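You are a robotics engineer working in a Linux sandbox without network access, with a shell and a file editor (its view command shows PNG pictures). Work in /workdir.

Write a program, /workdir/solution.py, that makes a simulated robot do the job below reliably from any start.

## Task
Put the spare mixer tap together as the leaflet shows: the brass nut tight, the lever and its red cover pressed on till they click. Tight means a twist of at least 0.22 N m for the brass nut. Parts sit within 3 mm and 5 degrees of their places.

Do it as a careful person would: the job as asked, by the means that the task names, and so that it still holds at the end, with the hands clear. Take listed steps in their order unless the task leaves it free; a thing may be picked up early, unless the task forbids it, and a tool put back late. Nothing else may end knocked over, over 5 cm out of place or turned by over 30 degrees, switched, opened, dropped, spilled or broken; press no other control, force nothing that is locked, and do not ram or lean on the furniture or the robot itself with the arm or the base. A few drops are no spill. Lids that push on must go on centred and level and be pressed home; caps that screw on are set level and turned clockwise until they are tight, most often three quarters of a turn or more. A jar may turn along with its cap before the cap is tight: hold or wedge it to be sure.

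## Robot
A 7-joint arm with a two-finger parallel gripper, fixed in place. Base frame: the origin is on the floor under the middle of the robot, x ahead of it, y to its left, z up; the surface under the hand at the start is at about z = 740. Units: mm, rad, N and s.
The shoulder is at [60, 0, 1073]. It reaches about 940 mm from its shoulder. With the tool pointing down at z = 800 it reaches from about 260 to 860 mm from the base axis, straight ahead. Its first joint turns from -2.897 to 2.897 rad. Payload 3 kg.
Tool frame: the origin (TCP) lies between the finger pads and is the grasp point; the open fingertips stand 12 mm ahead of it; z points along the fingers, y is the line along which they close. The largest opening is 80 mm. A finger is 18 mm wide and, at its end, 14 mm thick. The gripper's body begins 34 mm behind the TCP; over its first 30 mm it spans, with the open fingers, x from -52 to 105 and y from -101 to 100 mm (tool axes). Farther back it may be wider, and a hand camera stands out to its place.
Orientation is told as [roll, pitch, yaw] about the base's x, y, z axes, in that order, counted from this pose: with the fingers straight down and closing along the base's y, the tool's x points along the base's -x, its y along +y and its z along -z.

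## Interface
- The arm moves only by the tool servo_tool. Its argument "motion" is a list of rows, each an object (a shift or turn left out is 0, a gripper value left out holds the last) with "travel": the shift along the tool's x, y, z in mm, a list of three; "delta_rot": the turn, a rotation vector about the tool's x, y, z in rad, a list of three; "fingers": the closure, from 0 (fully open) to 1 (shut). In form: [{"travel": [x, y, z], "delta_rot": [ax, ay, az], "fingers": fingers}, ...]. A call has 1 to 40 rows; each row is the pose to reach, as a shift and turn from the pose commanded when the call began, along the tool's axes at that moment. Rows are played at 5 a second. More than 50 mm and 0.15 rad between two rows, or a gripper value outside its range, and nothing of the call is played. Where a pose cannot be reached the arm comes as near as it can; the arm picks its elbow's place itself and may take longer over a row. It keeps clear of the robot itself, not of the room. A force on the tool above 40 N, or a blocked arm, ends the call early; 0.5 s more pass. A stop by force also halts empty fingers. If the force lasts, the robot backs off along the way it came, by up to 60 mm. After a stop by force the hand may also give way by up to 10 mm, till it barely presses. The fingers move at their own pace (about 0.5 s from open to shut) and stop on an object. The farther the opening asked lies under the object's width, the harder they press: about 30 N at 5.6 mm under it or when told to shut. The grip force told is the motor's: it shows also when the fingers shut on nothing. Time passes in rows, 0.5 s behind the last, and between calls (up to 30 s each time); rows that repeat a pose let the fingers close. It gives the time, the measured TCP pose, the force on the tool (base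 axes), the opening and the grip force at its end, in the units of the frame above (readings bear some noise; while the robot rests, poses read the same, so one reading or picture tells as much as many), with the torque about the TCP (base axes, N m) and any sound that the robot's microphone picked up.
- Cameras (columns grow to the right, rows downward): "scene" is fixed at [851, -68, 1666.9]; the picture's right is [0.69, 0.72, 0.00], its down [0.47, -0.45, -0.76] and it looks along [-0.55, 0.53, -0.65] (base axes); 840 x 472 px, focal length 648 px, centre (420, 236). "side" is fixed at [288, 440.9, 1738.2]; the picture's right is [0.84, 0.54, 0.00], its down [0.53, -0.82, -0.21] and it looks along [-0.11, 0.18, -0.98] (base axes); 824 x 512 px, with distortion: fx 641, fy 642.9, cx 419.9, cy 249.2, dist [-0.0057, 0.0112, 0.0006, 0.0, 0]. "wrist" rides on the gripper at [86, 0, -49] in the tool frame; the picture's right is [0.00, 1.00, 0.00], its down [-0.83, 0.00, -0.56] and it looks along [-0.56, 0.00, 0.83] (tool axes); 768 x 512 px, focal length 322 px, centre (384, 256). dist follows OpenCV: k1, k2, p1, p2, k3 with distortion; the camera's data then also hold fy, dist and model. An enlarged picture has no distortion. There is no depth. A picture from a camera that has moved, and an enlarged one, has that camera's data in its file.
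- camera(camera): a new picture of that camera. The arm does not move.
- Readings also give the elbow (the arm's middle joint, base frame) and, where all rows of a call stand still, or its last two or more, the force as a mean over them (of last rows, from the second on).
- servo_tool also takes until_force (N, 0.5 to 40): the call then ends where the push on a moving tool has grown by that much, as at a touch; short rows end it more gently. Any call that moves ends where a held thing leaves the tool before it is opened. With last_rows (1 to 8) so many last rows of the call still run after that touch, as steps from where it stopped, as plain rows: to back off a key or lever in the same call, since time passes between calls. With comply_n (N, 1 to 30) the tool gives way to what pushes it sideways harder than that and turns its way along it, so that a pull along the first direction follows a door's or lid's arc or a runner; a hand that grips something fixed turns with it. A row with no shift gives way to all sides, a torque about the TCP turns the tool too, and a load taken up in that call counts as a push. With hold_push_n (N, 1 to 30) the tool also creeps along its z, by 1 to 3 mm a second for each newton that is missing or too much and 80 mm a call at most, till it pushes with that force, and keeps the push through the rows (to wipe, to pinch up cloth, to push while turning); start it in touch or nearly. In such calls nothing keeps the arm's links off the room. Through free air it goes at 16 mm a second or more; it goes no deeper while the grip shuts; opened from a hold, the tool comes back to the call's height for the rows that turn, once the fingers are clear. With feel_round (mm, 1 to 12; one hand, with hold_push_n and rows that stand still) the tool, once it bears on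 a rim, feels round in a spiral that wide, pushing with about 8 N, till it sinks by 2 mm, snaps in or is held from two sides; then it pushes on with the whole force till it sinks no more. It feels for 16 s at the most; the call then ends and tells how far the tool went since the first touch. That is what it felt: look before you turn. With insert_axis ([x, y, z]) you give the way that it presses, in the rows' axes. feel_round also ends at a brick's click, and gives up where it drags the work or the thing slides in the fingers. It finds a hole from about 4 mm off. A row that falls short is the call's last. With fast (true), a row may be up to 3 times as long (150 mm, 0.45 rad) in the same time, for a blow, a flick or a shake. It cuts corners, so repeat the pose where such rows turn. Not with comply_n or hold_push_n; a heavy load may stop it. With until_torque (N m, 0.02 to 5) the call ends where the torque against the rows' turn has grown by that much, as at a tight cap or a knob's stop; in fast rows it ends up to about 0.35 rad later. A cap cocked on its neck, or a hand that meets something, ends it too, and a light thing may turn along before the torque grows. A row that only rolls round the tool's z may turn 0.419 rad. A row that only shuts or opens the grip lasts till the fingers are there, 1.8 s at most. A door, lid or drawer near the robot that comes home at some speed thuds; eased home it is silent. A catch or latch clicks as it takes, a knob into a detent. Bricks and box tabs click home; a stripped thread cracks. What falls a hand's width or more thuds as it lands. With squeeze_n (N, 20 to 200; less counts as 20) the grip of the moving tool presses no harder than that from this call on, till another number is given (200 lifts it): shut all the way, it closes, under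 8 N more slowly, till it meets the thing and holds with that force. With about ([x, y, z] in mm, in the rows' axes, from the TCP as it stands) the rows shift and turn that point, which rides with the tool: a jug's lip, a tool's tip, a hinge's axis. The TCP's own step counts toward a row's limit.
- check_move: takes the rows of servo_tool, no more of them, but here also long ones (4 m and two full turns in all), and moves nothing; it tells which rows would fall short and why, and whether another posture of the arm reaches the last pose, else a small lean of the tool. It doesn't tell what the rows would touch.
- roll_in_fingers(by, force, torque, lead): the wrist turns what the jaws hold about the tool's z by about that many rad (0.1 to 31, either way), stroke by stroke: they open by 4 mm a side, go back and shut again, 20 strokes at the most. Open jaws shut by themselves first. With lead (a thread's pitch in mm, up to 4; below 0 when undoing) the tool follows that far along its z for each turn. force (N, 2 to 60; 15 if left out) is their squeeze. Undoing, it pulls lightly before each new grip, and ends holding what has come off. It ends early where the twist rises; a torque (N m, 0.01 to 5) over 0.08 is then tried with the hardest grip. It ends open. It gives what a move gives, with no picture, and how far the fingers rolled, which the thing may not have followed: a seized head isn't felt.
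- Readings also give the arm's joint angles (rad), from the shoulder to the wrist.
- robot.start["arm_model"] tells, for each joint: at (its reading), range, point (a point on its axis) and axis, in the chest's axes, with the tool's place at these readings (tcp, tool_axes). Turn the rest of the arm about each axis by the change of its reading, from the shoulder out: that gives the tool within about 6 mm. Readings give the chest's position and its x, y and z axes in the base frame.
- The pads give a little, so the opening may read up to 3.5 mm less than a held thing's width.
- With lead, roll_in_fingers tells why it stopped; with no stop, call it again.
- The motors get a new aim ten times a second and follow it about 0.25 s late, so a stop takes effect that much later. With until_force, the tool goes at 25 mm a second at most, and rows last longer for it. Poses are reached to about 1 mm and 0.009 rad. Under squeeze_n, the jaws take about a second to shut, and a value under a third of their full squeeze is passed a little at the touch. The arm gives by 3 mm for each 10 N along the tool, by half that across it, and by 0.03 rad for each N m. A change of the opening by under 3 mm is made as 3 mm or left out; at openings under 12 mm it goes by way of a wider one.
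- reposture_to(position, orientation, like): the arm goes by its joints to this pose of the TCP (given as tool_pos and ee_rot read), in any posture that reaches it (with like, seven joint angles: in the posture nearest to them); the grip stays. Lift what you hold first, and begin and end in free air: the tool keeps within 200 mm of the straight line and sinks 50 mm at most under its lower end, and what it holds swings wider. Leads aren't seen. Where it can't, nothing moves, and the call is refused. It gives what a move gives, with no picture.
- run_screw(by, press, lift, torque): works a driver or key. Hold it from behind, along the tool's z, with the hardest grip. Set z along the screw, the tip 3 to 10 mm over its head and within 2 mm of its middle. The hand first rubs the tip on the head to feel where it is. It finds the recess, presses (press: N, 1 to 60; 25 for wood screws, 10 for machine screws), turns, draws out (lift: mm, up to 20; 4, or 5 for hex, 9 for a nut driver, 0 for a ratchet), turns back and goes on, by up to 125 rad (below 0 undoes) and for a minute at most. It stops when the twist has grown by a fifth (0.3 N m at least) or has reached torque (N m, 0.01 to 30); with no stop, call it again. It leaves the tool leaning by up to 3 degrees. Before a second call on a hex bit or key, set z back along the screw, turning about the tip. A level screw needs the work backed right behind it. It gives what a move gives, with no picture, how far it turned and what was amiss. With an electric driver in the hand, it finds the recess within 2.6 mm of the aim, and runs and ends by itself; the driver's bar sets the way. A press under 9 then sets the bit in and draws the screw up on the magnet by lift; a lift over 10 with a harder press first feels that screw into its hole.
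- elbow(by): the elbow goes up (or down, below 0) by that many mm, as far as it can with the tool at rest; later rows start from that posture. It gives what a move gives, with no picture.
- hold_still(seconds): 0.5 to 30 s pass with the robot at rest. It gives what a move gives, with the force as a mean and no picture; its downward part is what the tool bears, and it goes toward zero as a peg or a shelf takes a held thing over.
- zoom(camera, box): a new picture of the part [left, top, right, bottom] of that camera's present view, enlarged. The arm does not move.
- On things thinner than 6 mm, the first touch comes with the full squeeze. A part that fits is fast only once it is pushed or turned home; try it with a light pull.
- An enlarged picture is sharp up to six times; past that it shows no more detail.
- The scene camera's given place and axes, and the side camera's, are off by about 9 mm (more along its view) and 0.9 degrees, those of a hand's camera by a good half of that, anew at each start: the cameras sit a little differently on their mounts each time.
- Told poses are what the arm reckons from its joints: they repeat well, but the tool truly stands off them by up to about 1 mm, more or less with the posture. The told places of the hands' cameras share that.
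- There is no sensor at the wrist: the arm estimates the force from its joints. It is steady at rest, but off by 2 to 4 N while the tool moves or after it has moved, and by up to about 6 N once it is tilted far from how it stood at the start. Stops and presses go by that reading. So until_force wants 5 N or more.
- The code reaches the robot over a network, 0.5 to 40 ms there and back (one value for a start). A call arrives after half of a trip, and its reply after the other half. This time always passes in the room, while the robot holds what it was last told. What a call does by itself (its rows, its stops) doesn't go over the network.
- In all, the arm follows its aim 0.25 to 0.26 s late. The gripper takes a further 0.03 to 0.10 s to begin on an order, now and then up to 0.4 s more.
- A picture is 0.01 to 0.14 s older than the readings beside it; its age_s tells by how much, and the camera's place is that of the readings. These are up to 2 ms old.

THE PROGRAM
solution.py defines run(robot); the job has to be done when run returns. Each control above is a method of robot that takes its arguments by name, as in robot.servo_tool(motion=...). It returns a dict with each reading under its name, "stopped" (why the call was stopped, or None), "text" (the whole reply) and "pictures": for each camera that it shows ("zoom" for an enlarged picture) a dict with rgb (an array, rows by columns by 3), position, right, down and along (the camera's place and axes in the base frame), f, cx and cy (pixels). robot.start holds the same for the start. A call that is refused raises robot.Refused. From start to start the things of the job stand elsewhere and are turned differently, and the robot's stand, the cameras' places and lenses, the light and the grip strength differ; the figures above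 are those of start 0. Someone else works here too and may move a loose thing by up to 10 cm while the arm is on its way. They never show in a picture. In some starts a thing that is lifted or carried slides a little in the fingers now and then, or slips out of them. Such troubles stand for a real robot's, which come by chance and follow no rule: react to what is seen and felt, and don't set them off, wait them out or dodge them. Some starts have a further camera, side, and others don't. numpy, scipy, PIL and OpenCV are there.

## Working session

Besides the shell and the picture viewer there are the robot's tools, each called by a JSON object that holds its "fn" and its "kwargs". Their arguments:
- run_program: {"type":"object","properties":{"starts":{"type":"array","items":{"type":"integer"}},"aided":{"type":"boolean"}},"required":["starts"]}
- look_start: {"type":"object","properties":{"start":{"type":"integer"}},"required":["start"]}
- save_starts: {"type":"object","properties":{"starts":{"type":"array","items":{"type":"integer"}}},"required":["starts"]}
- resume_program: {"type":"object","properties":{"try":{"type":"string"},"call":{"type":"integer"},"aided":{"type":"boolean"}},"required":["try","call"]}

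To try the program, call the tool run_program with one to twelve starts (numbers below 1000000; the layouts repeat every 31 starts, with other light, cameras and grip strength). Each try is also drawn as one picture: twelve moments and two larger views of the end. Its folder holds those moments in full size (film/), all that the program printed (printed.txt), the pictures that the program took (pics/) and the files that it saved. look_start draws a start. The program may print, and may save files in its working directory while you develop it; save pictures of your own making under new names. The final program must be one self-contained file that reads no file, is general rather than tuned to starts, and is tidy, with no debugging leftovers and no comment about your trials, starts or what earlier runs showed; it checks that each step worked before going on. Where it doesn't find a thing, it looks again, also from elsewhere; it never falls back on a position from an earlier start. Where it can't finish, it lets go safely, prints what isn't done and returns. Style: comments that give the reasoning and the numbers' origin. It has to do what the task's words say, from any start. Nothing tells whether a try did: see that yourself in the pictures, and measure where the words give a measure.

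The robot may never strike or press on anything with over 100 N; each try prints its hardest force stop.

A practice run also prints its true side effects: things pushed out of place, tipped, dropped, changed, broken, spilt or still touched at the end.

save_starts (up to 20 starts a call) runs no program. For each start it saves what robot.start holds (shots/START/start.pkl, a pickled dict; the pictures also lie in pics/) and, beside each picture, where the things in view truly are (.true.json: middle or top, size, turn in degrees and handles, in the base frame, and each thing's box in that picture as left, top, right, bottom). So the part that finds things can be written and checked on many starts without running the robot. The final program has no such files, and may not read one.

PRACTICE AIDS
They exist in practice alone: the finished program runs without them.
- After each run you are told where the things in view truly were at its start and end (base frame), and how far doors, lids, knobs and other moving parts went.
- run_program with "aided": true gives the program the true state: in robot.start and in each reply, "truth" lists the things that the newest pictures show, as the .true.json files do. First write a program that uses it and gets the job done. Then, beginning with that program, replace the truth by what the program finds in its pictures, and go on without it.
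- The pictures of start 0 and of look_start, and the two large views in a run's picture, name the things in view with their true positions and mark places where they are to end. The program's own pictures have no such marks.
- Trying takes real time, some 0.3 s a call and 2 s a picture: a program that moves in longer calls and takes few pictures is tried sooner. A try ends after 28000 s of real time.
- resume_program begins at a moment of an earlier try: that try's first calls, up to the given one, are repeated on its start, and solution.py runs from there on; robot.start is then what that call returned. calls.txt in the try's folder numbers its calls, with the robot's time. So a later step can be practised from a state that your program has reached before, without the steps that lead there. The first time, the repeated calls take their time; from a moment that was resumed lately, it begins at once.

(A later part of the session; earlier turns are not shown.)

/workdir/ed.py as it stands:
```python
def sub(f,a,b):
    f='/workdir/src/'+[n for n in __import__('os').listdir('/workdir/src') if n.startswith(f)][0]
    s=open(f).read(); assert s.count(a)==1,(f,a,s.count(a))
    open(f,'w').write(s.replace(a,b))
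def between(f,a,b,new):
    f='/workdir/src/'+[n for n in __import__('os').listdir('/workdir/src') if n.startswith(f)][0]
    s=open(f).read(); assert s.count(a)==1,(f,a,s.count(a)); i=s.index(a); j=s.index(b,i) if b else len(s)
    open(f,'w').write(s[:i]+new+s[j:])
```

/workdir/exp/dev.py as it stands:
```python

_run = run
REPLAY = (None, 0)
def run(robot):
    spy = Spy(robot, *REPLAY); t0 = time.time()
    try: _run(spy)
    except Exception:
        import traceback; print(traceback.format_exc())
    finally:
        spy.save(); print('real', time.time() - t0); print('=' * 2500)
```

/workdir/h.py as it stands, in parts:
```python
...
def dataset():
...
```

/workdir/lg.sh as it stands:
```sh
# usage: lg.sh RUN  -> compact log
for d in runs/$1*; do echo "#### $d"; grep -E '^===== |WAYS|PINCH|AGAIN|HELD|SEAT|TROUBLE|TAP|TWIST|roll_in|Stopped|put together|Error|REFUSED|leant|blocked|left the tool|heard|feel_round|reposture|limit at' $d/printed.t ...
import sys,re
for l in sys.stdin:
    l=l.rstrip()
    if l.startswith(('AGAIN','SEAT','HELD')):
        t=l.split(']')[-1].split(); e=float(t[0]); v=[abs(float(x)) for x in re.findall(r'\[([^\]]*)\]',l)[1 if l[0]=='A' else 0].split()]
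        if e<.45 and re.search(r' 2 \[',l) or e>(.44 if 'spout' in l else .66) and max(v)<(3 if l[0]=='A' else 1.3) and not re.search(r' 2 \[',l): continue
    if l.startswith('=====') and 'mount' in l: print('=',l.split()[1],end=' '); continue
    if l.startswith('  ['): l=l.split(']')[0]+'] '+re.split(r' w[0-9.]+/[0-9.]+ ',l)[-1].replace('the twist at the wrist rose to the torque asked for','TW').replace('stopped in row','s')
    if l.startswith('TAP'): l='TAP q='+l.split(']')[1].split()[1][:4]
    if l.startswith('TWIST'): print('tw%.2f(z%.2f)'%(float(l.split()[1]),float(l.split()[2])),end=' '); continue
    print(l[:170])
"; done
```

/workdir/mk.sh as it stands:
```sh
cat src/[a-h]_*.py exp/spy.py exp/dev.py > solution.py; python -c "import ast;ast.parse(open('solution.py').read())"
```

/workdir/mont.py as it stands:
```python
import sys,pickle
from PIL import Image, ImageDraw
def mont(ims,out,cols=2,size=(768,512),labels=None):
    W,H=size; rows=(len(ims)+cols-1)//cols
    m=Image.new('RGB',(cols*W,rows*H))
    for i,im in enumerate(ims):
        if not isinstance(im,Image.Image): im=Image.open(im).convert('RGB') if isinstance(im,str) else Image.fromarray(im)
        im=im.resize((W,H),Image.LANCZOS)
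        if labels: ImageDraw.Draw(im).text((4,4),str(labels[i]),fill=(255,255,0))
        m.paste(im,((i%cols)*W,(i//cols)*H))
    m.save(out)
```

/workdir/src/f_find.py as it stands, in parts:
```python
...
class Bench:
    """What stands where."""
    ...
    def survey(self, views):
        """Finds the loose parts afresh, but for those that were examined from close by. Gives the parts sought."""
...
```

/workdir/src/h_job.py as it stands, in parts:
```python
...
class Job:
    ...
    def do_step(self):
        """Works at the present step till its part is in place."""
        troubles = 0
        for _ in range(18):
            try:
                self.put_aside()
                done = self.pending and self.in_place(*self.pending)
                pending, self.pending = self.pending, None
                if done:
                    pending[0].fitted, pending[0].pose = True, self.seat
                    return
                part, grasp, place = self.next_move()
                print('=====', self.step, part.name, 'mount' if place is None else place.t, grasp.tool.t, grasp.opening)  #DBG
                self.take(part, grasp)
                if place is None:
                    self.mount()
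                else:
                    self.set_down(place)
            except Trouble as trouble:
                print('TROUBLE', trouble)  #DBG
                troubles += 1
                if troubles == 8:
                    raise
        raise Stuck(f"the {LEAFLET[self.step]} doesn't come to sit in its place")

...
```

```bash
cd /workdir && export OMP_NUM_THREADS=1 && cat > t59.py <<'E'
from h import *
import io,contextlib,tracemalloc,resource
D=dataset(); d=D[0]; D.clear()
tracemalloc.start()
B=Bench(d['tap'])
with contextlib.redirect_stdout(io.StringIO()): B.survey(d['views'])
print([x/1e6 for x in tracemalloc.get_traced_memory()], d['views'][0].rgb.shape, list(d['views'][0].maps))
E
python t59.py; free -m
```

```text
[96.290297, 138.30302] (512, 768, 3) ['open', 'bench', 'dark', 'chrome', np.str_('brass'), np.str_('teal'), np.str_('white'), np.str_('black'), np.str_('blue'), np.str_('red')]
               total        used        free      shared  buff/cache   available
Mem:            3984        3191         744          13         274         792
Swap:              0           0           0
```

```bash
ps aux --sort=-rss | head -8 | cut -c1-200; sleep 20; free -m; tail -3 /tmp/t46.txt; df -h /workdir /tmp | cat
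```

```text
USER       PID %CPU %MEM    VSZ   RSS TTY      STAT START   TIME COMMAND
root         1  0.2  0.3  67256 14424 ?        S<Ll Dec26   1:42 /process_api --firecracker-init --addr 0.0.0.0:2024 --max-ws-buffer-size 32768 --block-local-connections --log-vsock-port 5002 --contro
agent     9006  0.0  0.1   7112  4236 ?        R    01:17   0:00 ps aux --sort=-rss
agent      445  0.0  0.0   6028  3428 ?        Ss   Dec26   0:00 bash /dev/fd/3
agent     9008  0.0  0.0   7696  3364 ?        S    01:17   0:00 cut -c1-200
agent     9007  0.0  0.0   7696  3264 ?        S    01:17   0:00 head -8
agent     9003  0.0  0.0   6028  3256 ?        S    01:17   0:00 bash /dev/fd/3
               total        used        free      shared  buff/cache   available
Mem:            3984         357        3584          13         268        3627
Swap:              0           0           0
13 [] 5 5 [0.0, 0.0, 0.0, 0.0, 0.0, 0.0, 0.0, 0.0, 0.0, 0.0] 15
14 [] 5 5 [0.0, 0.0, 0.0, 0.0, 0.0, 0.0, 0.0, 0.0, 1.0, 0.0] 18
15 [] 5 5 [0.0, 0.0, 0.0, 0.0, 0.0, 0.0, 0.0, 0.0, 0.0, 0.0] 13
Filesystem      Size  Used Avail Use% Mounted on
/dev/vda        252G  6.6G   75G   9% /
/dev/vda        252G  6.6G   75G   9% /
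```

```bash
cd /workdir && python - <<'E'
import sys; sys.path.insert(0,'/workdir')
from ed import *
sub('h','for _ in range(18):','for _ in range(30):')
sub('h','if troubles == 8:','if troubles == 12:')
E
sh mk.sh
```

```text
(no output)
```

{"fn": "run_program", "kwargs": {"starts": [93,103,106,128,129,130,131,132]}}

```text
start 93: the program ran to its end; ended at 724 s after 337 calls; force stops 0; side effects: none; picture: runs/028_start93/film.png
truly, at the start (base frame, mm): base seal middle [57.0, 570.0, 762.0], turned 3.0 degrees; plinth ring middle [447.0, 564.0, 747.0], turned 13.0 degrees; slip ring middle [52.0, 660.0, 762.0], turned 3.0 degrees; swivel spout middle [202.0, 659.0, 775.0], turned 82.0 degrees; slip ring middle [47.0, 750.0, 762.0], turned 3.0 degrees; tap cartridge middle [468.0, 688.0, 774.0], turned -149.0 degrees; dome cover middle [375.0, 662.0, 758.0], turned -22.0 degrees; brass nut middle [212.0, 482.0, 748.0], turned -83.0 degrees; spare tap lever middle [368.0, 798.0, 758.0], turned 177.0 degrees; screw cover middle [343.0, 595.0, 746.0], turned -159.0 degrees; rail knob middle [-145.0, 578.0, 752.0], turned 0.0 degrees; rail knob middle [-205.0, 578.0, 752.0], turned 0.0 degrees; cutlery pot middle [-175.0, 673.0, 787.0], turned 0.0 degrees
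truly, at the end (base frame, mm): base seal middle [230.0, 617.0, 754.0], turned 68.0 degrees; plinth ring middle [230.0, 618.0, 764.0], turned -130.0 degrees; slip ring middle [230.0, 618.0, 774.0], turned -12.0 degrees; swivel spout middle [156.0, 618.0, 819.0], turned 0.0 degrees; slip ring middle [230.0, 618.0, 835.0], turned 2.0 degrees; tap cartridge middle [230.0, 618.0, 859.0], turned -135.0 degrees; dome cover middle [230.0, 617.0, 856.0], turned -15.0 degrees; brass nut middle [230.0, 618.0, 855.0], turned -107.0 degrees; spare tap lever middle [193.0, 617.0, 895.0], turned 1.0 degrees; screw cover middle [230.0, 618.0, 908.0], turned -153.0 degrees; tap parts board middle [7.0, 658.0, 766.0], turned 3.0 degrees; tap leaflet middle [230.0, 937.0, 873.0], turned 0.0 degrees
====================================================================================================================================================================================================================================================================================================================================================================================================================================================================================================================================================================================================================================================================================================================================================================================================================================================================================================================================================================================================================================================================================================================================================================================================================================================================================================================================================================================================================================================================================================================================================================================================================================================================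===============================================================================================================================================================================================================================================================================================================================================================================================================================================================================================================================================================================================================================================================================================================================================================================================================================================================================================================================

start 103: the program ran to its end; ended at 900 s after 430 calls; force stops 0; side effects: none; picture: runs/028_start103/film.png
truly, at the start (base frame, mm): base seal middle [97.0, 583.0, 762.0], turned -9.0 degrees; plinth ring middle [479.0, 673.0, 747.0], turned 3.0 degrees; slip ring middle [110.0, 672.0, 762.0], turned -9.0 degrees; swivel spout middle [-19.0, 625.0, 779.0], turned 74.0 degrees; slip ring middle [123.0, 761.0, 762.0], turned -9.0 degrees; tap cartridge middle [274.0, 832.0, 774.0], turned -85.0 degrees; dome cover middle [382.0, 734.0, 758.0], turned -157.0 degrees; brass nut middle [601.0, 562.0, 748.0], turned -6.0 degrees; spare tap lever middle [255.0, 539.0, 758.0], turned -43.0 degrees; screw cover middle [201.0, 837.0, 746.0], turned -63.0 degrees; rail knob middle [-95.0, 628.0, 752.0], turned 0.0 degrees; rail knob middle [-155.0, 628.0,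 752.0], turned 0.0 degrees; cutlery pot middle [-125.0, 723.0, 787.0], turned 0.0 degrees
truly, at the end (base frame, mm): base seal middle [281.0, 668.0, 755.0], turned -113.0 degrees; plinth ring middle [280.0, 668.0, 764.0], turned 15.0 degrees; slip ring middle [280.0, 668.0, 774.0], turned -64.0 degrees; swivel spout middle [206.0, 668.0, 819.0], turned 0.0 degrees; slip ring middle [280.0, 668.0, 835.0], turned 169.0 degrees; tap cartridge middle [280.0, 668.0, 859.0], turned -150.0 degrees; dome cover middle [280.0, 668.0, 856.0], turned -149.0 degrees; brass nut middle [280.0, 668.0, 855.0], turned 0.0 degrees; spare tap lever middle [242.0, 667.0, 895.0], turned 0.0 degrees; screw cover middle [280.0, 668.0, 908.0], turned -97.0 degrees; tap parts board middle [66.0, 680.0, 766.0], turned -9.0 degrees; tap leaflet middle [280.0, 987.0, 873.0], turned 0.0 degrees
========================================================================================================================================================================================================================================================================================================================================================================================================================================================================================================================================================================================================================================================================================================================================================================================================================================================================================================================================================================================================================================================================================================================================================================================================================================================================================================================================================================================================================================================================================================================================================================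===========================================================================================================================================================================================================================================================================================================================================================================================================================================================================================================================================================================================================================================================================================================================================================================================================================================================================================================================================================================================================================

start 106: the program ran to its end; ended at 805 s after 385 calls; force stops 0; side effects: none; picture: runs/028_start106/film.png
truly, at the start (base frame, mm): base seal middle [285.0, 604.0, 762.0], turned -55.0 degrees; plinth ring middle [591.0, 466.0, 747.0], turned -125.0 degrees; slip ring middle [358.0, 656.0, 762.0], turned -55.0 degrees; swivel spout middle [300.0, 847.0, 760.0], turned -135.0 degrees; slip ring middle [432.0, 708.0, 762.0], turned -55.0 degrees; tap cartridge middle [690.0, 270.0, 774.0], turned 14.0 degrees; dome cover middle [408.0, 335.0, 758.0], turned -34.0 degrees; brass nut middle [553.0, 573.0, 748.0], turned 130.0 degrees; spare tap lever middle [752.0, 358.0, 758.0], turned -5.0 degrees; screw cover middle [432.0, 260.0, 746.0], turned -38.0 degrees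; rail knob middle [165.0, 723.0, 752.0], turned -45.0 degrees; rail knob middle [122.0, 766.0, 752.0], turned -45.0 degrees; tap parts board middle [332.0, 693.0, 766.0], turned -55.0 degrees
truly, at the end (base frame, mm): base seal middle [459.0, 487.0, 755.0], turned 111.0 degrees; plinth ring middle [459.0, 487.0, 764.0], turned -112.0 degrees; slip ring middle [459.0, 486.0, 774.0], turned -71.0 degrees; swivel spout middle [406.0, 539.0, 819.0], turned -45.0 degrees; slip ring middle [458.0, 487.0, 835.0], turned -65.0 degrees; tap cartridge middle [458.0, 487.0, 859.0], turned 47.0 degrees; dome cover middle [458.0, 487.0, 856.0], turned -27.0 degrees; brass nut middle [458.0, 486.0, 855.0], turned 87.0 degrees; spare tap lever middle [431.0, 513.0, 895.0], turned -44.0 degrees; screw cover middle [458.0, 487.0, 908.0], turned -21.0 degrees; tap leaflet middle [684.0, 712.0, 873.0], turned -45.0 degrees; tap parts board middle [333.0, 693.0, 766.0], turned -55.0 degrees
===========================================================================================================================================================================================================================================================================================================================================================================================================================================================================================================================================================================================================================================================================================================================================================================================================================================================================================================================================================================================================================================================================================================================================================================================================================================================================================================================================================================================================================================================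========================================================================================================================================================================================================================================================================================================================================================================================================================================================================================================================================================================================================================================================================================================================================================================================================================================================================================================================================================================================================================================================================================================================================

start 128: the program ran to its end; ended at 584 s after 281 calls; force stops 1, the hardest at 40 N; side effects: none; picture: runs/028_start128/film.png
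truly, at the start (base frame, mm): base seal middle [544.0, 182.0, 762.0], turned -78.0 degrees; plinth ring middle [834.0, -87.0, 747.0], turned -158.0 degrees; slip ring middle [632.0, 201.0, 762.0], turned -78.0 degrees; swivel spout middle [467.0, 160.0, 771.0], turned 98.0 degrees; slip ring middle [720.0, 220.0, 762.0], turned -78.0 degrees; tap cartridge middle [782.0, -188.0, 774.0], turned 177.0 degrees; dome cover middle [556.0, -71.0, 758.0], turned 58.0 degrees; brass nut middle [783.0, 21.0, 748.0], turned 63.0 degrees; spare tap lever middle [686.0, -210.0, 758.0], turned 60.0 degrees; screw cover middle [483.0, -172.0, 746.0], turned -74.0 degrees; tap parts board middle [622.0, 245.0, 766.0], turned -78.0 degrees
truly, at the end (base frame, mm): base seal middle [668.0, 19.0, 754.0], turned -92.0 degrees; plinth ring middle [668.0, 20.0, 764.0], turned -164.0 degrees; slip ring middle [668.0, 20.0, 774.0], turned -99.0 degrees; swivel spout middle [668.0, 94.0, 819.0], turned -90.0 degrees; slip ring middle [668.0, 21.0, 835.0], turned -90.0 degrees; tap cartridge middle [668.0, 20.0, 859.0], turned -166.0 degrees; dome cover middle [668.0, 20.0, 856.0], turned 66.0 degrees; brass nut middle [668.0, 20.0, 855.0], turned 3.0 degrees; spare tap lever middle [667.0, 58.0, 895.0], turned -90.0 degrees; screw cover middle [668.0, 20.0, 908.0], turned -50.0 degrees; tap parts board middle [622.0, 245.0, 766.0], turned -78.0 degrees; tap leaflet middle [987.0, 20.0, 873.0], turned -90.0 degrees
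================================================================================================================================================================================================================================================================================================================================================================================================================================================================================================================================================================================================================================================================================================================================================================================================================================================================================================================================================================================================================================================================================================================================================================================================================================================================================================================================================================================================================================================================================================================================================================================================================================================================================================================================================================================================================================================================================================================================================================================================================================================================================================================================================================================================================================================================================================================================================================================================================================================================================================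===================================================================================================

start 129: the program ran to its end; ended at 1477 s after 676 calls; force stops 0; side effects: none; picture: runs/028_start129/film.png
truly, at the start (base frame, mm): base seal middle [38.0, 566.0, 762.0], turned 6.0 degrees; plinth ring middle [431.0, 748.0, 747.0], turned 177.0 degrees; slip ring middle [28.0, 655.0, 762.0], turned 6.0 degrees; swivel spout middle [232.0, 473.0, 771.0], turned 171.0 degrees; slip ring middle [19.0, 745.0, 762.0], turned 6.0 degrees; tap cartridge middle [518.0, 614.0, 774.0], turned -94.0 degrees; dome cover middle [448.0, 587.0, 758.0], turned -81.0 degrees; brass nut middle [287.0, 784.0, 748.0], turned 81.0 degrees; spare tap lever middle [262.0, 704.0, 758.0], turned 11.0 degrees; screw cover middle [372.0, 705.0, 746.0], turned 15.0 degrees; tap parts board middle [-16.0, 651.0, 766.0], turned 6.0 degrees; rail knob middle [-145.0, 578.0, 752.0], turned 0.0 degrees; cutlery pot middle [-175.0, 673.0, 787.0], turned 0.0 degrees; rail knob middle [-205.0, 578.0, 752.0], turned 0.0 degrees
truly, at the end (base frame, mm): base seal middle [230.0, 617.0, 755.0], turned 1.0 degrees; plinth ring middle [230.0, 618.0, 764.0], turned -169.0 degrees; slip ring middle [231.0, 618.0, 774.0], turned -10.0 degrees; swivel spout middle [156.0, 618.0, 819.0], turned 0.0 degrees; slip ring middle [230.0, 618.0, 835.0], turned -10.0 degrees; tap cartridge middle [230.0, 618.0, 859.0], turned -73.0 degrees; dome cover middle [230.0, 618.0, 856.0], turned -67.0 degrees; brass nut middle [230.0, 618.0, 855.0], turned -12.0 degrees; spare tap lever middle [192.0, 617.0, 895.0], turned 1.0 degrees; screw cover middle [230.0, 618.0, 908.0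], turned 22.0 degrees; tap leaflet middle [230.0, 937.0, 873.0], turned 0.0 degrees; tap parts board middle [-16.0, 651.0, 766.0], turned 6.0 degrees
=========================================================================================================================================================================================================================================================================================================================================================================================================================================================================================================================================================================================================================================================================================================================================================================================================================================================================================================================================================================================================================================================================================================================================================================================================================================================================================================================================================================================================================================================================================================================================================================================================================================================================================================================================================================================================================================================================================================================================================================================================================================================================================================================================================================================================================================================================================================================================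==========================================================================================================================================================================================================================================================

start 130: the program ran to its end; ended at 746 s after 358 calls; force stops 0; side effects: none; picture: runs/028_start130/film.png
truly, at the start (base frame, mm): base seal middle [82.0, 575.0, 762.0], turned -4.0 degrees; plinth ring middle [306.0, 482.0, 747.0], turned -133.0 degrees; slip ring middle [89.0, 665.0, 762.0], turned -4.0 degrees; swivel spout middle [296.0, 476.0, 771.0], turned 172.0 degrees; slip ring middle [96.0, 754.0, 762.0], turned -4.0 degrees; tap cartridge middle [416.0, 721.0, 774.0], turned 47.0 degrees; dome cover middle [329.0, 371.0, 758.0], turned 129.0 degrees; brass nut middle [213.0, 727.0, 748.0], turned -105.0 degrees; spare tap lever middle [435.0, 588.0, 758.0], turned 7.0 degrees; screw cover middle [526.0, 714.0, 746.0], turned 141.0 degrees; rail knob middle [-145.0, 578.0, 752.0], turned 0.0 degrees; rail knob middle [-205.0, 578.0, 752.0], turned 0.0 degrees; cutlery pot middle [-175.0, 673.0, 787.0], turned 0.0 degrees; tap parts board middle [44.0, 668.0, 766.0], turned -4.0 degrees
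truly, at the end (base frame, mm): base seal middle [230.0, 618.0, 754.0], turned -17.0 degrees; plinth ring middle [230.0, 618.0, 764.0], turned 112.0 degrees; slip ring middle [230.0, 618.0, 774.0], turned -20.0 degrees; swivel spout middle [156.0, 618.0, 819.0], turned 0.0 degrees; slip ring middle [230.0, 618.0, 835.0], turned -19.0 degrees; tap cartridge middle [230.0, 617.0, 859.0], turned 61.0 degrees; dome cover middle [230.0, 618.0, 856.0], turned -107.0 degrees; brass nut middle [230.0, 618.0, 855.0], turned 76.0 degrees; spare tap lever middle [193.0, 617.0, 895.0], turned 1.0 degrees; screw cover middle [230.0, 617.0, 908.0], turned 129.0 degrees; tap parts board middle [44.0, 668.0, 766.0], turned -4.0 degrees; tap leaflet middle [270.0, 936.0, 873.0], turned 0.0 degrees
====================================================================================================================================================================================================================================================================================================================================================================================================================================================================================================================================================================================================================================================================================================================================================================================================================================================================================================================================================================================================================================================================================================================================================================================================================================================================================================================================================================================================================================================================================================================================================================================================================================================================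===============================================================================================================================================================================================================================================================================================================================================================================================================================================================================================================================================================================================================================================================================================================================================================================================================================================================================================================================

start 131: the program ran to its end; ended at 637 s after 297 calls; force stops 0; side effects: none; picture: runs/028_start131/film.png
truly, at the start (base frame, mm): base seal middle [310.0, 495.0, 762.0], turned -32.0 degrees; plinth ring middle [724.0, 373.0, 747.0], turned 129.0 degrees; slip ring middle [358.0, 571.0, 762.0], turned -32.0 degrees; swivel spout middle [246.0, 581.0, 786.0], turned 76.0 degrees; slip ring middle [406.0, 647.0, 762.0], turned -32.0 degrees; tap cartridge middle [562.0, 193.0, 774.0], turned -18.0 degrees; dome cover middle [650.0, 454.0, 758.0], turned -67.0 degrees; brass nut middle [580.0, 565.0, 748.0], turned 67.0 degrees; spare tap lever middle [568.0, 352.0, 758.0], turned 116.0 degrees; screw cover middle [772.0, 465.0, 746.0], turned 113.0 degrees; tap parts board middle [320.0, 595.0, 766.0], turned -32.0 degrees
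truly, at the end (base frame, mm): base seal middle [459.0, 487.0, 754.0], turned -135.0 degrees; plinth ring middle [458.0, 486.0, 764.0], turned 150.0 degrees; slip ring middle [459.0, 487.0, 774.0], turned -169.0 degrees; swivel spout middle [406.0, 539.0, 819.0], turned -45.0 degrees; slip ring middle [459.0, 487.0, 835.0], turned 154.0 degrees; tap cartridge middle [458.0, 487.0, 859.0], turned 10.0 degrees; dome cover middle [458.0, 487.0, 856.0], turned -53.0 degrees; brass nut middle [458.0, 486.0, 855.0], turned 36.0 degrees; spare tap lever middle [431.0, 513.0, 895.0], turned -44.0 degrees; screw cover middle [458.0, 487.0, 908.0], turned 164.0 degrees; tap parts board middle [320.0, 595.0, 766.0], turned -32.0 degrees; tap leaflet middle [684.0, 712.0, 873.0], turned -45.0 degrees
===========================================================================================================================================================================================================================================================================================================================================================================================================================================================================================================================================================================================================================================================================================================================================================================================================================================================================================================================================================================================================================================================================================================================================================================================================================================================================================================================================================================================================================================================================================================================================================================================================================================================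========================================================================================================================================================================================================================================================================================================================================================================================================================================================================================================================================================================================================================================================================================================================================================================================================================================================================================================================================

start 132: the program ran to its end; ended at 655 s after 298 calls; force stops 0; side effects: none; picture: runs/028_start132/film.png
truly, at the start (base frame, mm): base seal middle [57.0, 564.0, 762.0], turned 7.0 degrees; plinth ring middle [188.0, 516.0, 747.0], turned -81.0 degrees; slip ring middle [46.0, 654.0, 762.0], turned 7.0 degrees; swivel spout middle [-120.0, 689.0, 773.0], turned -85.0 degrees; slip ring middle [35.0, 743.0, 762.0], turned 7.0 degrees; tap cartridge middle [389.0, 628.0, 774.0], turned 129.0 degrees; dome cover middle [386.0, 530.0, 758.0], turned -126.0 degrees; brass nut middle [302.0, 733.0, 748.0], turned -108.0 degrees; spare tap lever middle [270.0, 534.0, 758.0], turned 92.0 degrees; screw cover middle [292.0, 795.0, 746.0], turned 94.0 degrees; tap parts board middle [1.0, 648.0, 766.0], turned 7.0 degrees
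truly, at the end (base frame, mm): base seal middle [180.0, 668.0, 754.0], turned 2.0 degrees; plinth ring middle [180.0, 668.0, 764.0], turned -76.0 degrees; slip ring middle [181.0, 667.0, 774.0], turned 27.0 degrees; swivel spout middle [106.0, 668.0, 819.0], turned 0.0 degrees; slip ring middle [180.0, 668.0, 835.0], turned -176.0 degrees; tap cartridge middle [180.0, 668.0, 859.0], turned 148.0 degrees; dome cover middle [180.0, 668.0, 856.0], turned -107.0 degrees; brass nut middle [180.0, 668.0, 855.0], turned -124.0 degrees; spare tap lever middle [142.0, 668.0, 895.0], turned 0.0 degrees; screw cover middle [180.0, 668.0, 908.0], turned 98.0 degrees; tap parts board middle [2.0, 648.0, 766.0], turned 7.0 degrees; tap leaflet middle [118.0, 952.0, 873.0], turned 1.0 degrees
======================================================================================================================================================================================================================================================================================================================================================================================================================================================================================================================================================================================================================================================================================================================================================================================================================================================================================================================================================================================================================================================================================================================================================================================================================================================================================================================================================================================================================================================================================================================================================================================================================================================================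=============================================================================================================================================================================================================================================================================================================================================================================================================================================================================================================================================================================================================================================================================================================================================================================================================================================================================================================================
```

```bash
cd /workdir && sh lg.sh 028 | cut -c1-200 | head -230
```

```text
#### runs/028_start103
TAP q=0.80
= 0   [29] s 10: the held thing left the tool; the commanded pose is now the measured one
TROUBLE the base seal slipped in the fingers
WAYS base seal [(0.91, 0.0, [92.0, 594.0, 763.0]), (0.91, 0.0, [92.0, 594.0, 763.0]), (0.91, 0.0, [92.0, 594.0, 763.0]), (0.91, 0.0, [92.0, 594.0, 763.0]), (0.91, 0.0, [9
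= 0 ===== 1 plinth ring [456.55 502.35 740.11] [ 0.39  0.   14.06] 74.5
= 1 = 2 ===== 3 dome cover [430.94 521.54 740.  ] [ 0.15  0.36 23.06] 73.4
===== 3 cartridge [176.61 424.28 740.  ] [ 0.23  0.23 49.43] 39.1
===== 3 red cover [ 24.06 438.53 740.  ] [ 0.23  0.85 15.87] 33.8
= 3 HELD spout [ 0.65  0.01 -0.97] [-0.   -2.47  0.41] 0.26
HELD spout [ 4.57 -0.26 -2.57] [-0.73 -1.87  0.01] 0.27
TROUBLE the spout doesn't show in the fingers as it should
= 3 AGAIN spout [430.71 381.68 748.28] [10.94 -3.47  1.62] [-0.01 -0.01  0.05] 0.49 0.4421773850917816
TROUBLE the spout isn't where it was
WAYS spout [(0.62, 0.27, [349.0, 391.0, 770.0]), (0.62, 0.27, [349.0, 391.0, 770.0]), (0.61, 0.27, [349.0, 391.0, 770.0])]
= 3 = 4 = 5 AGAIN cartridge [178.56 426.04 740.02] [1.85 0.95 0.02] [-0.  0. -0.] 0.04 0.0
TROUBLE the cartridge isn't where it was
WAYS cartridge [(0.85, 0.0, [275.0, 418.0, 774.0]), (0.85, 0.0, [275.0, 418.0, 774.0])]
= 5   [267] s 6: the held thing left the tool; the commanded pose is now the measured one
TROUBLE the cartridge slipped in the fingers
WAYS cartridge [(0.86, 0.0, [295.0, 408.0, 775.0]), (0.86, 0.0, [295.0, 408.0, 775.0])]
= 5 = 6   [324] fingers rolled: 17.802 | strokes: 7
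  [332] fingers rolled: 1.728 | strokes: 3 | stopped: TW
tw0.57(z-0.10) = 7 = 8   [403] heard: snap | s 15: FORCE
SEAT lever 2 [-0.02  0.01 -0.06] [-0.05 -0.08  0.17] 0.72 0.8694456815719604
= 9   [427] heard: snap | s 14: FORCE
The tap is put together.
#### runs/028_start106
TAP q=0.79
= 0   [31] heard: thud | s 15: the held thing left the tool; the commanded pose is now the measured one
TROUBLE the base seal slipped in the fingers
WAYS base seal [(0.95, 0.12, [394.0, 546.0, 746.0]), (0.95, 0.12, [394.0, 546.0, 746.0]), (0.94, 0.12, [394.0, 546.0, 746.0]), (0.94, 0.12, [394.0, 546.0, 746.0]), (0.94,
= 0 SEAT base seal 1 [0.42 0.16 0.4 ] [-0.02  0.22  0.  ] 0.49 0.830722987651825
= 1 = 2 ===== 3 spout [ 46.04 503.34 770.72] [0.66 5.04 0.64] 71
===== 3 spout [173.09 564.44 746.66] [ 1.24  3.   48.76] 71
AGAIN spout [ 47.57 505.17 790.11] [ 2.74  2.65 -1.43] [ 0.02  0.01 -0.01] 0.27 0.34997430443763733
TROUBLE the spout isn't where it was
WAYS spout [(0.49, 1.55, [120.0, 494.0, 763.0]), (np.float64(0.41), 1.54, [120.0, 497.0, 759.0]), (np.float64(0.41), 1.54, [120.0, 497.0, 758.0])]
===== 3 spout [179.33 559.92 746.66] [ 1.24  3.   48.76] 71
===== 3 slip ring [254.24 416.98 742.11] [ 0.27  0.27 12.06] 72.2
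===== 3 lever [724.63 104.25 740.  ] [ 0.34  0.19 19.06] 59
= 3 = 4 = 5 = 6   [260] fingers rolled: 17.977 | strokes: 7
  [264] fingers rolled: 1.117 | strokes: 3 | stopped: TW
tw0.49(z-0.01) = 7 = 8   [342] heard: snap | s 18: FORCE
SEAT lever 2 [0.16 0.1  0.08] [0.06 0.04 1.08] 0.69 0.837239682674408
= 9 AGAIN red cover [434.   261.44 740.01] [1.57 1.34 0.01] [-0.  0.  0.] 0.02 0.0
TROUBLE the red cover isn't where it was
WAYS red cover [(0.84, 0.01, [411.0, 200.0, 746.0]), (0.84, 0.01, [411.0, 200.0, 746.0]), (np.float64(0.69), 3.13, [411.0, 200.0, 744.0]), (np.float64(0.4), 1.78, [411.0,
= 9   [382] heard: snap | s 15: FORCE
The tap is put together.
#### runs/028_start128
TAP q=0.79
= 0 SEAT base seal 1 [-0.35 -0.03 -0.67] [-0.02 -0.26  0.  ] 0.2 0.09259463846683502
SEAT base seal 2 [ 0.58 -0.65 69.52] [-10.34  -6.97   0.4 ] 0.86 0.9041990041732788
SEAT base seal 2 [ 0.59 -0.65 69.35] [-10.34  -6.87   0.07] 0.86 0.8926830291748047
SEAT base seal 2 [ 0.61 -0.65 69.19] [-10.32  -6.81  -0.06] 0.86 0.8906127214431763
SEAT base seal 2 [ 0.63 -0.64 69.03] [-10.29  -6.79  -0.23] 0.86 0.884382426738739
SEAT base seal 2 [ 0.64 -0.63 68.88] [-10.26  -6.72  -0.14] 0.86 0.8830496072769165
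= 1 = 2 HELD slip ring [ 0.78 -0.04  4.86] [-0.02  0.37 -0.01] 0.79
===== 3 slip ring [ 500.53 -312.32  741.1 ] [ 0. -0. 12.] 72.2
  [99] s 1: the force on the tool passed its limit at 40 N (the readings are from after the stop); the commanded pose is now the measured one
= 3 PINCH spout True
= 4 = 5 = 6   [185] fingers rolled: 17.977 | strokes: 7
  [189] fingers rolled: 3.019 | strokes: 4 | stopped: TW
tw0.39(z0.01) = 7 = 8   [257] heard: snap | s 13: FORCE
SEAT lever 2 [ 0.02 -0.01  0.38] [-0.06 -0.12 -0.16] 0.66 0.8783606886863708
= 9   [278] heard: snap | s 14: FORCE
The tap is put together.
#### runs/028_start129
TAP q=0.78
= 0 HELD base seal [-1.83 -0.45 -0.4 ] [ 0.83 -0.37 -0.01] 0.9
SEAT base seal 1 [-0.14 -0.52 -0.85] [ 0.26 -0.29  0.  ] 0.22 6.1006580835965e-06
SEAT base seal 2 [-0.3   0.25 93.58] [-3.83 11.76  0.09] 0.83 0.8291536569595337
SEAT base seal 2 [-0.3   0.26 93.5 ] [-3.81 11.74  0.05] 0.84 0.8240747451782227
SEAT base seal 2 [-0.29  0.27 93.43] [-3.78 11.72  0.02] 0.84 0.8150601983070374
SEAT base seal 2 [-0.28  0.28 93.35] [-3.78 11.69 -0.35] 0.84 0.8138388395309448
  [52] heard: thud
===== 1 plinth ring [477.24 431.17 740.1 ] [ 0.89  0.51 15.53] 74.5
= 1 = 2 ===== 3 lever [513.97 421.55 740.  ] [-0. -0. 19.] 59
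===== 3 brass nut [ 26.01 418.62 740.  ] [ 0.28  0.68 15.24] 65.7
  [128] heard: thud | s 28: the held thing left the tool; the commanded pose is now the measured one
TROUBLE the brass nut slipped in the fingers
WAYS brass nut [(np.float64(0.88), 0.01, [23.0, 419.0, 747.0]), (np.float64(0.87), 0.01, [23.0, 419.0, 747.0]), (np.float64(0.41), 3.14, [23.0, 418.0, 747.0])]
= 3 = 4 = 5 = 6   [228] fingers rolled: 17.977 | strokes: 7
  [235] fingers rolled: 3.997 | strokes: 5
  [239] fingers rolled: 0.017 | strokes: 2 | stopped: TW
tw0.41(z0.01) = 7 = 8   [307] heard: thud | s 17: the held thing left the tool; the commanded pose is now the measured one
TROUBLE the lever slipped in the fingers
WAYS lever [(0.78, 2.97, [317.0, 601.0, 761.0]), (0.78, 2.97, [317.0, 601.0, 761.0])]
===== 8 lever [342.37 478.37 785.06] [-0.    0.33 -0.43] 59
WAYS lever [(np.float64(0.73), 2.76, [320.0, 429.0, 756.0])]
===== 8 lever [327.19 398.25 780.22] [-0.   -0.39  1.94] 59
WAYS lever [(np.float64(0.49), 1.55, [313.0, 438.0, 762.0]), (np.float64(0.4), 1.55, [313.0, 437.0, 754.0])]
===== 8 lever [362.34 360.52 753.03] [0.42 3.22 4.76] 59
AGAIN lever [335.27 402.01 762.09] [ 0.65 -0.02  0.83] [0.04 0.01 0.  ] 0.46 0.5061214566230774
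TROUBLE the lever isn't where it was
WAYS lever [(0.48, 1.55, [313.0, 438.0, 764.0]), (np.float64(0.36), 1.55, [313.0, 437.0, 755.0])]
===== 8 lever [361.28 360.07 753.77] [0.42 3.22 4.76] 59
AGAIN lever [335.36 401.81 762.04] [ 0.53 -0.16  0.14] [ 0.03  0.   -0.  ] 0.48 0.5079015493392944
TROUBLE the lever isn't where it was
WAYS lever [(0.48, 1.55, [313.0, 438.0, 764.0]), (np.float64(0.44), 1.55, [313.0, 437.0, 756.0])]
===== 8 lever [361.38 360.12 753.74] [0.42 3.22 4.76] 59
AGAIN lever [335.41 401.81 762.06] [ 0.66 -0.02  0.05] [ 0.04  0.01 -0.01] 0.48 0.5068278312683105
TROUBLE the lever isn't where it was
WAYS lever [(0.49, 1.55, [313.0, 437.0, 764.0]), (0.48, 1.55, [313.0, 438.0, 763.0])]
===== 8 lever [361.13 360.   753.87] [0.42 3.22 4.76] 59
AGAIN lever [335.16 401.94 762.06] [0.61 0.3  0.07] [ 0.03  0.   -0.  ] 0.48 0.5098410248756409
TROUBLE the lever isn't where it was
WAYS lever [(0.49, 1.55, [313.0, 438.0, 764.0]), (0.48, 1.55, [313.0, 438.0, 763.0])]
===== 8 lever [361.46 360.15 753.66] [0.42 3.22 4.76] 59
AGAIN lever [335.22 401.88 762.28] [0.34 0.05 0.24] [ 0.04  0.01 -0.  ] 0.48 0.5017095804214478
TROUBLE the lever isn't where it was
WAYS lever [(0.48, 1.55, [314.0, 438.0, 763.0]), (np.float64(0.34), 1.55, [313.0, 437.0, 755.0])]
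===== 8 lever [361.91 360.33 753.33] [0.42 3.22 4.76] 59
AGAIN lever [335.2  402.11 762.19] [0.19 0.33 0.37] [0.04 0.01 0.  ] 0.47 0.5057710409164429
TROUBLE the lever isn't where it was
WAYS lever [(0.48, 1.55, [313.0, 438.0, 763.0]), (np.float64(0.41), 1.55, [313.0, 438.0, 755.0])]
===== 8 lever [361.4  360.11 753.67] [0.42 3.22 4.76] 59
AGAIN lever [335.05 401.91 762.12] [ 0.2  -0.63  0.69] [ 0.03  0.01 -0.  ] 0.49 0.5089908838272095
TROUBLE the lever isn't where it was
WAYS lever [(0.49, 1.55, [314.0, 438.0, 763.0]), (0.48, 1.55, [313.0, 438.0, 764.0])]
===== 8 lever [362.4  360.54 752.97] [0.42 3.22 4.76] 59
AGAIN lever [335.15 401.99 762.05] [ 0.33  0.02 -0.22] [0.02 0.   0.  ] 0.46 0.5097054839134216
TROUBLE the lever isn't where it was
WAYS lever [(0.48, 1.55, [313.0, 438.0, 765.0]), (np.float64(0.4), 1.55, [313.0, 438.0, 755.0])]
===== 8 lever [361.11 360.   753.89] [0.42 3.22 4.76] 59
AGAIN lever [335.19 401.69 762.05] [ 0.38 -0.48 -0.28] [ 0.02  0.   -0.  ] 0.48 0.5062766075134277
TROUBLE the lever isn't where it was
WAYS lever [(0.49, 1.55, [313.0, 438.0, 764.0]), (0.49, 1.55, [313.0, 438.0, 764.0])]
===== 8 lever [361.41 360.11 753.68] [0.42 3.22 4.76] 59
AGAIN lever [335.3  401.76 762.19] [ 0.51 -0.21  0.12] [ 0.04  0.01 -0.  ] 0.48 0.5015395879745483
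TROUBLE the lever isn't where it was
WAYS lever [(np.float64(0.46), 1.55, [313.0, 437.0, 756.0]), (np.float64(0.39), 1.55, [313.0, 437.0, 755.0])]
===== 8 lever [367.8  364.12 751.3 ] [0.84 3.14 5.76] 59
AGAIN lever [335.31 402.19 762.12] [0.74 0.06 0.61] [ 0.02 -0.   -0.01] 0.59 0.7866208553314209
WAYS lever [(0.67, 0.0, [329.0, 383.0, 758.0]), (0.67, 0.0, [329.0, 383.0, 758.0]), (np.float64(0.41), 2.83, [332.0, 391.0, 756.0])]
= 8 AGAIN lever [362.93 366.34 740.24] [ 0.1  -0.01  0.24] [-0.    0.   -0.01] 0.66 0.8586931228637695
  [646] heard: snap | s 14: FORCE
SEAT lever 2 [-0.    0.07  0.09] [-0.06 -0.12  0.43] 0.7 0.8748124241828918
= 9   [673] heard: snap | s 12: FORCE
The tap is put together.
#### runs/028_start130
TAP q=0.76
= 0 ===== 1 spout [ 94.05 431.89 746.66] [-0.64  0.37 41.24] 71
= 1 HELD plinth ring [ 0.28 -0.    2.06] [ 0.06 -0.07  0.01] 0.8
= 2 HELD slip ring [ 0.1   0.07 -1.66] [-0.42 -0.03 -0.  ] 0.8
===== 3 cartridge [490.48 446.18 740.  ] [ 0.37  0.1  48.06] 39.1
===== 3 red cover [587.03 363.1  740.02] [ 0.02  0.01 15.97] 33.8
= 3 = 4 HELD slip ring [ 0.04  0.05 -1.55] [ 0.01  0.26 -0.  ] 0.8
= 5 = 6   [197] fingers rolled: 17.977 | strokes: 7
  [204] fingers rolled: 3.997 | strokes: 5
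  [209] fingers rolled: 1.1 | strokes: 3 | stopped: TW
tw0.46(z-0.01) = 7 AGAIN dome cover [328.96 371.86 740.39] [0.2  0.19 0.39] [-0.  0. -0.] 0.66 0.9701062440872192
  [251] s 6: the held thing left the tool; the commanded pose is now the measured one
TROUBLE the dome cover slipped in the fingers
WAYS dome cover [(0.56, 1.57, [460.0, 369.0, 770.0]), (0.56, 1.57, [460.0, 369.0, 770.0]), (0.56, 1.57, [460.0, 369.0, 770.0])]
===== 7 dome cover [451.43 403.66 745.07] [ 0.    2.7  21.33] 73.4
= 7 AGAIN dome cover [446.22 403.46 740.5 ] [-5.78 -0.46  0.5 ] [-0.  0. -0.] 0.67 0.9589453339576721
= 8   [324] heard: snap | s 19: FORCE
SEAT lever 2 [ 0.16 -0.33  0.05] [ 0.27 -0.07  0.47] 0.69 0.8868294358253479
= 9   [355] heard: snap | s 13: FORCE
The tap is put together.
#### runs/028_start131
TAP q=0.78
= 0 = 1 = 2 ===== 3 red cover [689.09 117.68 740.  ] [ 0.12  0.88 15.87] 33.8
AGAIN red cover [773.59 462.14 739.99] [ 2.67 -0.14 -0.01] [-0. -0. -0.] 0.1 0.0
TROUBLE the red cover isn't where it was
WAYS red cover [(0.81, 0.01, [724.0, 438.0, 747.0]), (0.81, 0.01, [724.0, 438.0, 747.0]), (np.float64(0.74), 3.13, [724.0, 437.0, 744.0]), (np.float64(0.49), 1.88, [725.0
===== 3 red cover [689.09 117.68 740.07] [ 0.15  0.35 14.1 ] 33.8
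= 3 = 4 = 5 = 6   [189] fingers rolled: 17.977 | strokes: 7
  [193] fingers rolled: 3.84 | strokes: 6 | stopped: TW
tw0.49(z0.02) = 7 = 8   [268] heard: snap | s 13: FORCE
SEAT lever 2 [0.05 0.26 0.17] [-0.15  0.12  0.23] 0.65 0.8823530077934265
= 9   [294] heard: snap | s 15: FORCE
The tap is put together.
#### runs/028_start132
TAP q=0.80
= 0 SEAT base seal 1 [-0.26 -0.49 -0.78] [ 0.38 -0.1   0.  ] 0.22 0.0065485406666994095
SEAT base seal 2 [-0.16 -0.1  92.57] [-6.84 10.07  0.16] 0.84 0.8717147707939148
SEAT base seal 2 [-0.16 -0.08 92.5 ] [-6.81 10.05  0.08] 0.84 0.8672703504562378
SEAT base seal 2 [-0.15 -0.07 92.43] [-6.78 10.03  0.03] 0.84 0.862446665763855
SEAT base seal 2 [-0.15 -0.06 92.35] [-6.72 10.03  0.25] 0.84 0.8615765571594238
SEAT base seal 1 [-0.33  0.01 -0.12] [ 0.05 -0.08 -0.  ] 0.46 0.8500697016716003
= 1 = 2 ===== 3 red cover [531.06 433.25 740.  ] [ 0.27  0.64 15.4 ] 33.8
= 3 AGAIN spout [-99.14 608.57 753.07] [-1.18  7.12 -3.85] [ 0.04 -0.08 -0.01] 0.63 0.9831679463386536
TROUBLE the spout lies 8 mm from where it was
= 3 = 4 = 5 SEAT cartridge 1 [ 0.03 -0.25  0.19] [-0.18  0.12 -0.  ] 0.65 0.5910128355026245
= 6   [179] fingers rolled: 17.802 | strokes: 7
  [184] fingers rolled: 3.997 | strokes: 7
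  [191] fingers rolled: 3.997 | strokes: 3
  [195] fingers rolled: 0.035 | strokes: 2 | stopped: TW
tw0.42(z-0.05) = 7 = 8   [271] heard: snap | s 18: FORCE
SEAT lever 2 [ 0.03 -0.01 -0.05] [-0.19 -0.16 -0.78] 0.68 0.8874816298484802
= 9   [295] heard: snap | s 15: FORCE
The tap is put together.
#### runs/028_start93
TAP q=0.82
===== 0 spout [428.65 471.77 746.66] [-0.38 -0.05 41.06] 71
= 0   [46] heard: thud | s 14: the held thing left the tool; the commanded pose is now the measured one
TROUBLE the base seal slipped in the fingers
WAYS base seal [(0.96, 0.26, [162.0, 617.0, 750.0]), (0.96, 0.26, [162.0, 617.0, 750.0]), (0.96, 0.26, [162.0, 617.0, 750.0]), (0.95, 0.26, [162.0, 617.0, 750.0]), (0.95,
= 0 = 1 = 2 ===== 3 red cover [568.6  388.49 740.1 ] [ 0. -0. 13.] 33.8
===== 3 lever [ 60.39 402.94 740.  ] [-0.   -0.02 40.97] 23.6
===== 3 cartridge [377.15 555.88 740.  ] [ 0.39  0.   48.06] 39.1
= 3 = 4 = 5 = 6   [227] fingers rolled: 17.977 | strokes: 7
  [234] fingers rolled: 3.526 | strokes: 4 | stopped: TW
tw0.61(z-0.10) = 7 = 8   [311] heard: snap | s 18: FORCE
SEAT lever 2 [0.14 0.1  0.3 ] [-0.12  0.34  0.98] 0.75 0.8631696701049805
= 9 AGAIN red cover [569.8  392.91 740.29] [1.23 4.47 0.29] [0. 0. 0.] 0.85 0.9676970839500427
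  [334] heard: snap | s 13: FORCE
The tap is put together.
```

```bash
cd /workdir && grep -n -A22 "===== 3 slip ring" runs/028_start128/printed.txt | cut -c1-260 | head -40; echo; grep -n -B14 -A12 "HELD spout \[ 0.65" runs/028_start103/printed.txt | cut -c1-220
```

```text
192:===== 3 slip ring [ 500.53 -312.32  741.1 ] [ 0. -0. 12.] 72.2
193-  [88] t176.7 25  [719.6 218.9 830.8] [-0.002 0.003 2.487] F[-1.7 1.4 1.4] T[-0.33 -0.23 0.01] w72.4/0.1 
194-      miss [-0.3  -0.31 -1.2 ] [-0.24 -3.6   0.1 ]
195-  [89] t177.6 elbow by=400 [719.6 218.8 831.2] [-0.002 0.003 2.487] F[-1.5 0.9 0.9] T[-0.19 -0.29 0.09] w72.4/0.1 out of reach approached as far as the arm can: row 1
196-  [90] pic
197-AGAIN slip ring [719.86 220.11 760.6 ] [-0.04  0.9   0.6 ] [0. 0. 0.] 0.9 0.612058699131012
198-  [91] t179.0 3  [719.7 219.9 817.0] [0.005 -0.001 2.487] F[-0.6 0.1 2.4] T[-0.21 -0.12 0.02] w72.4/0.0 
199-      miss [-0.16 -0.21  0.  ] [-3.36  3.84  0.1 ]
200-  [92] t181.9 12 until_force=6.0 [719.5 220.1 775.1] [0.0 0.002 2.487] F[-1.2 1.1 1.4] T[-0.37 -0.24 0.05] w72.4/0.0 
201-      miss [-0.36 -0.01  0.1 ] [-1.22 -1.59  0.09]
202-  [93] t182.8 2 until_force=6.0 [720.5 220.4 771.7] [0.0 0.002 2.487] F[-0.9 1.7 0.8] T[-0.38 -0.19 0.12] w72.4/0.1 
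203-      miss [ 0.64  0.29 -0.3 ] [-1.22 -1.59  0.09]
204-  [94] t183.8 2 until_force=6.0 [719.6 219.8 771.8] [-0.002 0.002 2.487] F[-0.9 2.1 1.0] T[-0.36 -0.14 0.1] w72.4/0.1 
205-      miss [-0.26 -0.31 -0.2 ] [ 0.37 -2.8   0.1 ]
206-  [95] t185.1 3 squeeze_n=60 [719.5 219.8 771.8] [-0.002 0.002 2.487] F[-0.9 2.1 0.9] T[-0.34 -0.13 0.09] w55.1/25.7 
207-  [96] t187.0 7 until_force=20 [719.2 220.3 788.6] [-0.002 0.002 2.487] F[-1.7 0.3 1.4] T[-0.08 -0.25 -0.12] w55.1/25.7 
208-      miss [-0.3  0.5  0.8] [0. 0. 0.]
209-  [97] t195.1 38  [501.7 -312.7 776.9] [0.003 -0.003 1.553] F[-1.7 0.4 1.9] T[-0.06 -0.33 0.16] w55.1/26.1 
210-      miss [ 1.17 -0.45 -1.  ] [3.06 2.94 3.58]
211-  [98] t198.2 13 until_force=6.0 [501.4 -312.6 752.2] [0.0 0.0 1.548] F[0.9 0.6 3.7] T[-0.16 -0.23 -0.06] w55.1/26.1 
212-      miss [ 0.87 -0.35  2.3 ] [-0.    0.   -1.43]
213-  [99] t199.0 3  [501.9 -312.5 752.3] [0.0 0.0 1.548] F[-0.2 0.7 1.2] T[-0.15 -0.07 0.05] w64.9/0.0 stopped in row 1: the force on the tool passed its limit at 40 N (the readings are from after the stop); the commanded pose is now the measured one
214-  [100] t201.1 8  [501.9 -312.9 812.0] [0.0 0.0 1.548] F[-1.7 0.3 1.5] T[-0.23 -0.31 -0.09] w62.2/0.0 

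325-  [164] t343.9 3  [-0.3 674.3 850.0] [-0.071 0.351 -1.854] F[0.2 -0.1 2.7] T[-0.18 -0.04 -0.09] w70.8/0.1 
326-      miss [-0.19 -0.22  0.4 ] [-1.77 -0.37 -3.27]
327-  [165] t346.9 12 until_force=6.0 [0.8 689.6 810.5] [-0.068 0.358 -1.852] F[-0.4 -1.0 2.8] T[0.12 -0.01 -0.25] w70.8/0.0 
328-      miss [-0.19  0.34  0.22] [ 4.18 -5.01 -2.32]
329-  [166] t347.8 2 until_force=6.0 [1.1 690.5 807.1] [-0.07 0.349 -1.851] F[0.4 -0.6 4.3] T[-0.31 -0.04 -0.05] w70.8/0.1 
330-      miss [ 0.03  0.19 -0.37] [-3.95 -0.72 -0.61]
331-  [167] t348.7 2  [0.9 690.6 808.6] [-0.072 0.349 -1.853] F[1.0 -0.1 4.3] T[-0.31 0.2 -0.14] w70.8/0.0 
332-      miss [-0.2  0.1  0. ] [ 0.52  1.81 -1.32]
333-  [168] t350.0 3 squeeze_n=60 [1.0 690.6 809.0] [-0.068 0.349 -1.845] F[1.6 0.3 4.1] T[-0.32 0.2 -0.25] w54.7/39.3 
334-  [169] t352.0 7 until_force=20 [1.2 689.9 824.1] [-0.068 0.352 -1.847] F[1.3 -1.0 0.0] T[0.05 0.08 -0.14] w54.7/39.2 
335-      miss [ 0.2 -0.7 -0.9] [ 2.89 -0.82 -2.  ]
336-  [170] t357.3 24  [280.8 668.0 916.3] [-0.002 0.0 3.14] F[0.7 -0.3 -0.1] T[-0.06 -0.01 -0.1] w54.3/39.1 
337-      miss [ 0.75  0.05 -1.18] [ 2.   -0.    0.96]
338-  [171] pic
339:HELD spout [ 0.65  0.01 -0.97] [-0.   -2.47  0.41] 0.26
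340-HELD spout [ 4.57 -0.26 -2.57] [-0.73 -1.87  0.01] 0.27
341-TROUBLE the spout doesn't show in the fingers as it should
342-  [172] t363.1 22  [420.0 384.8 815.1] [0.002 -0.007 2.838] F[0.0 -1.6 2.0] T[0.12 0.25 0.05] w53.8/39.2 
343-      miss [-1.03 -0.56  0.72] [-1.74  7.87 -2.98]
344-  [173] t365.4 13 until_force=6.0 [420.4 384.9 798.7] [-0.001 -0.002 2.838] F[0.3 -0.5 3.9] T[0.06 0.17 -0.03] w53.8/38.8 stopped in row 9: FORCE
345-      miss [-0.63 -0.46 12.32] [-0.36  2.21 -2.99]
346-  [174] t366.7 3  [420.4 384.9 798.6] [-0.001 -0.002 2.838] F[0.4 -0.2 3.1] T[0.07 0.09 -0.07] w70.8/0.0 
347-  [175] t368.8 8  [420.2 384.8 858.9] [-0.001 -0.002 2.838] F[2.2 -1.2 2.1] T[0.11 0.09 -0.05] w70.8/0.2 
348-      miss [-0.3  -0.01  0.3 ] [0. 0. 0.]
349-===== 3 spout mount [ 0.  0. 48.] 71
350-  [176] t371.2 7  [393.4 393.8 850.5] [0.002 0.264 2.843] F[0.9 -2.0 2.0] T[0.25 0.25 0.14] w70.8/0.1 
351-      miss [ 0.13  0.35 -0.53] [-3.03 -3.25  4.35]
```

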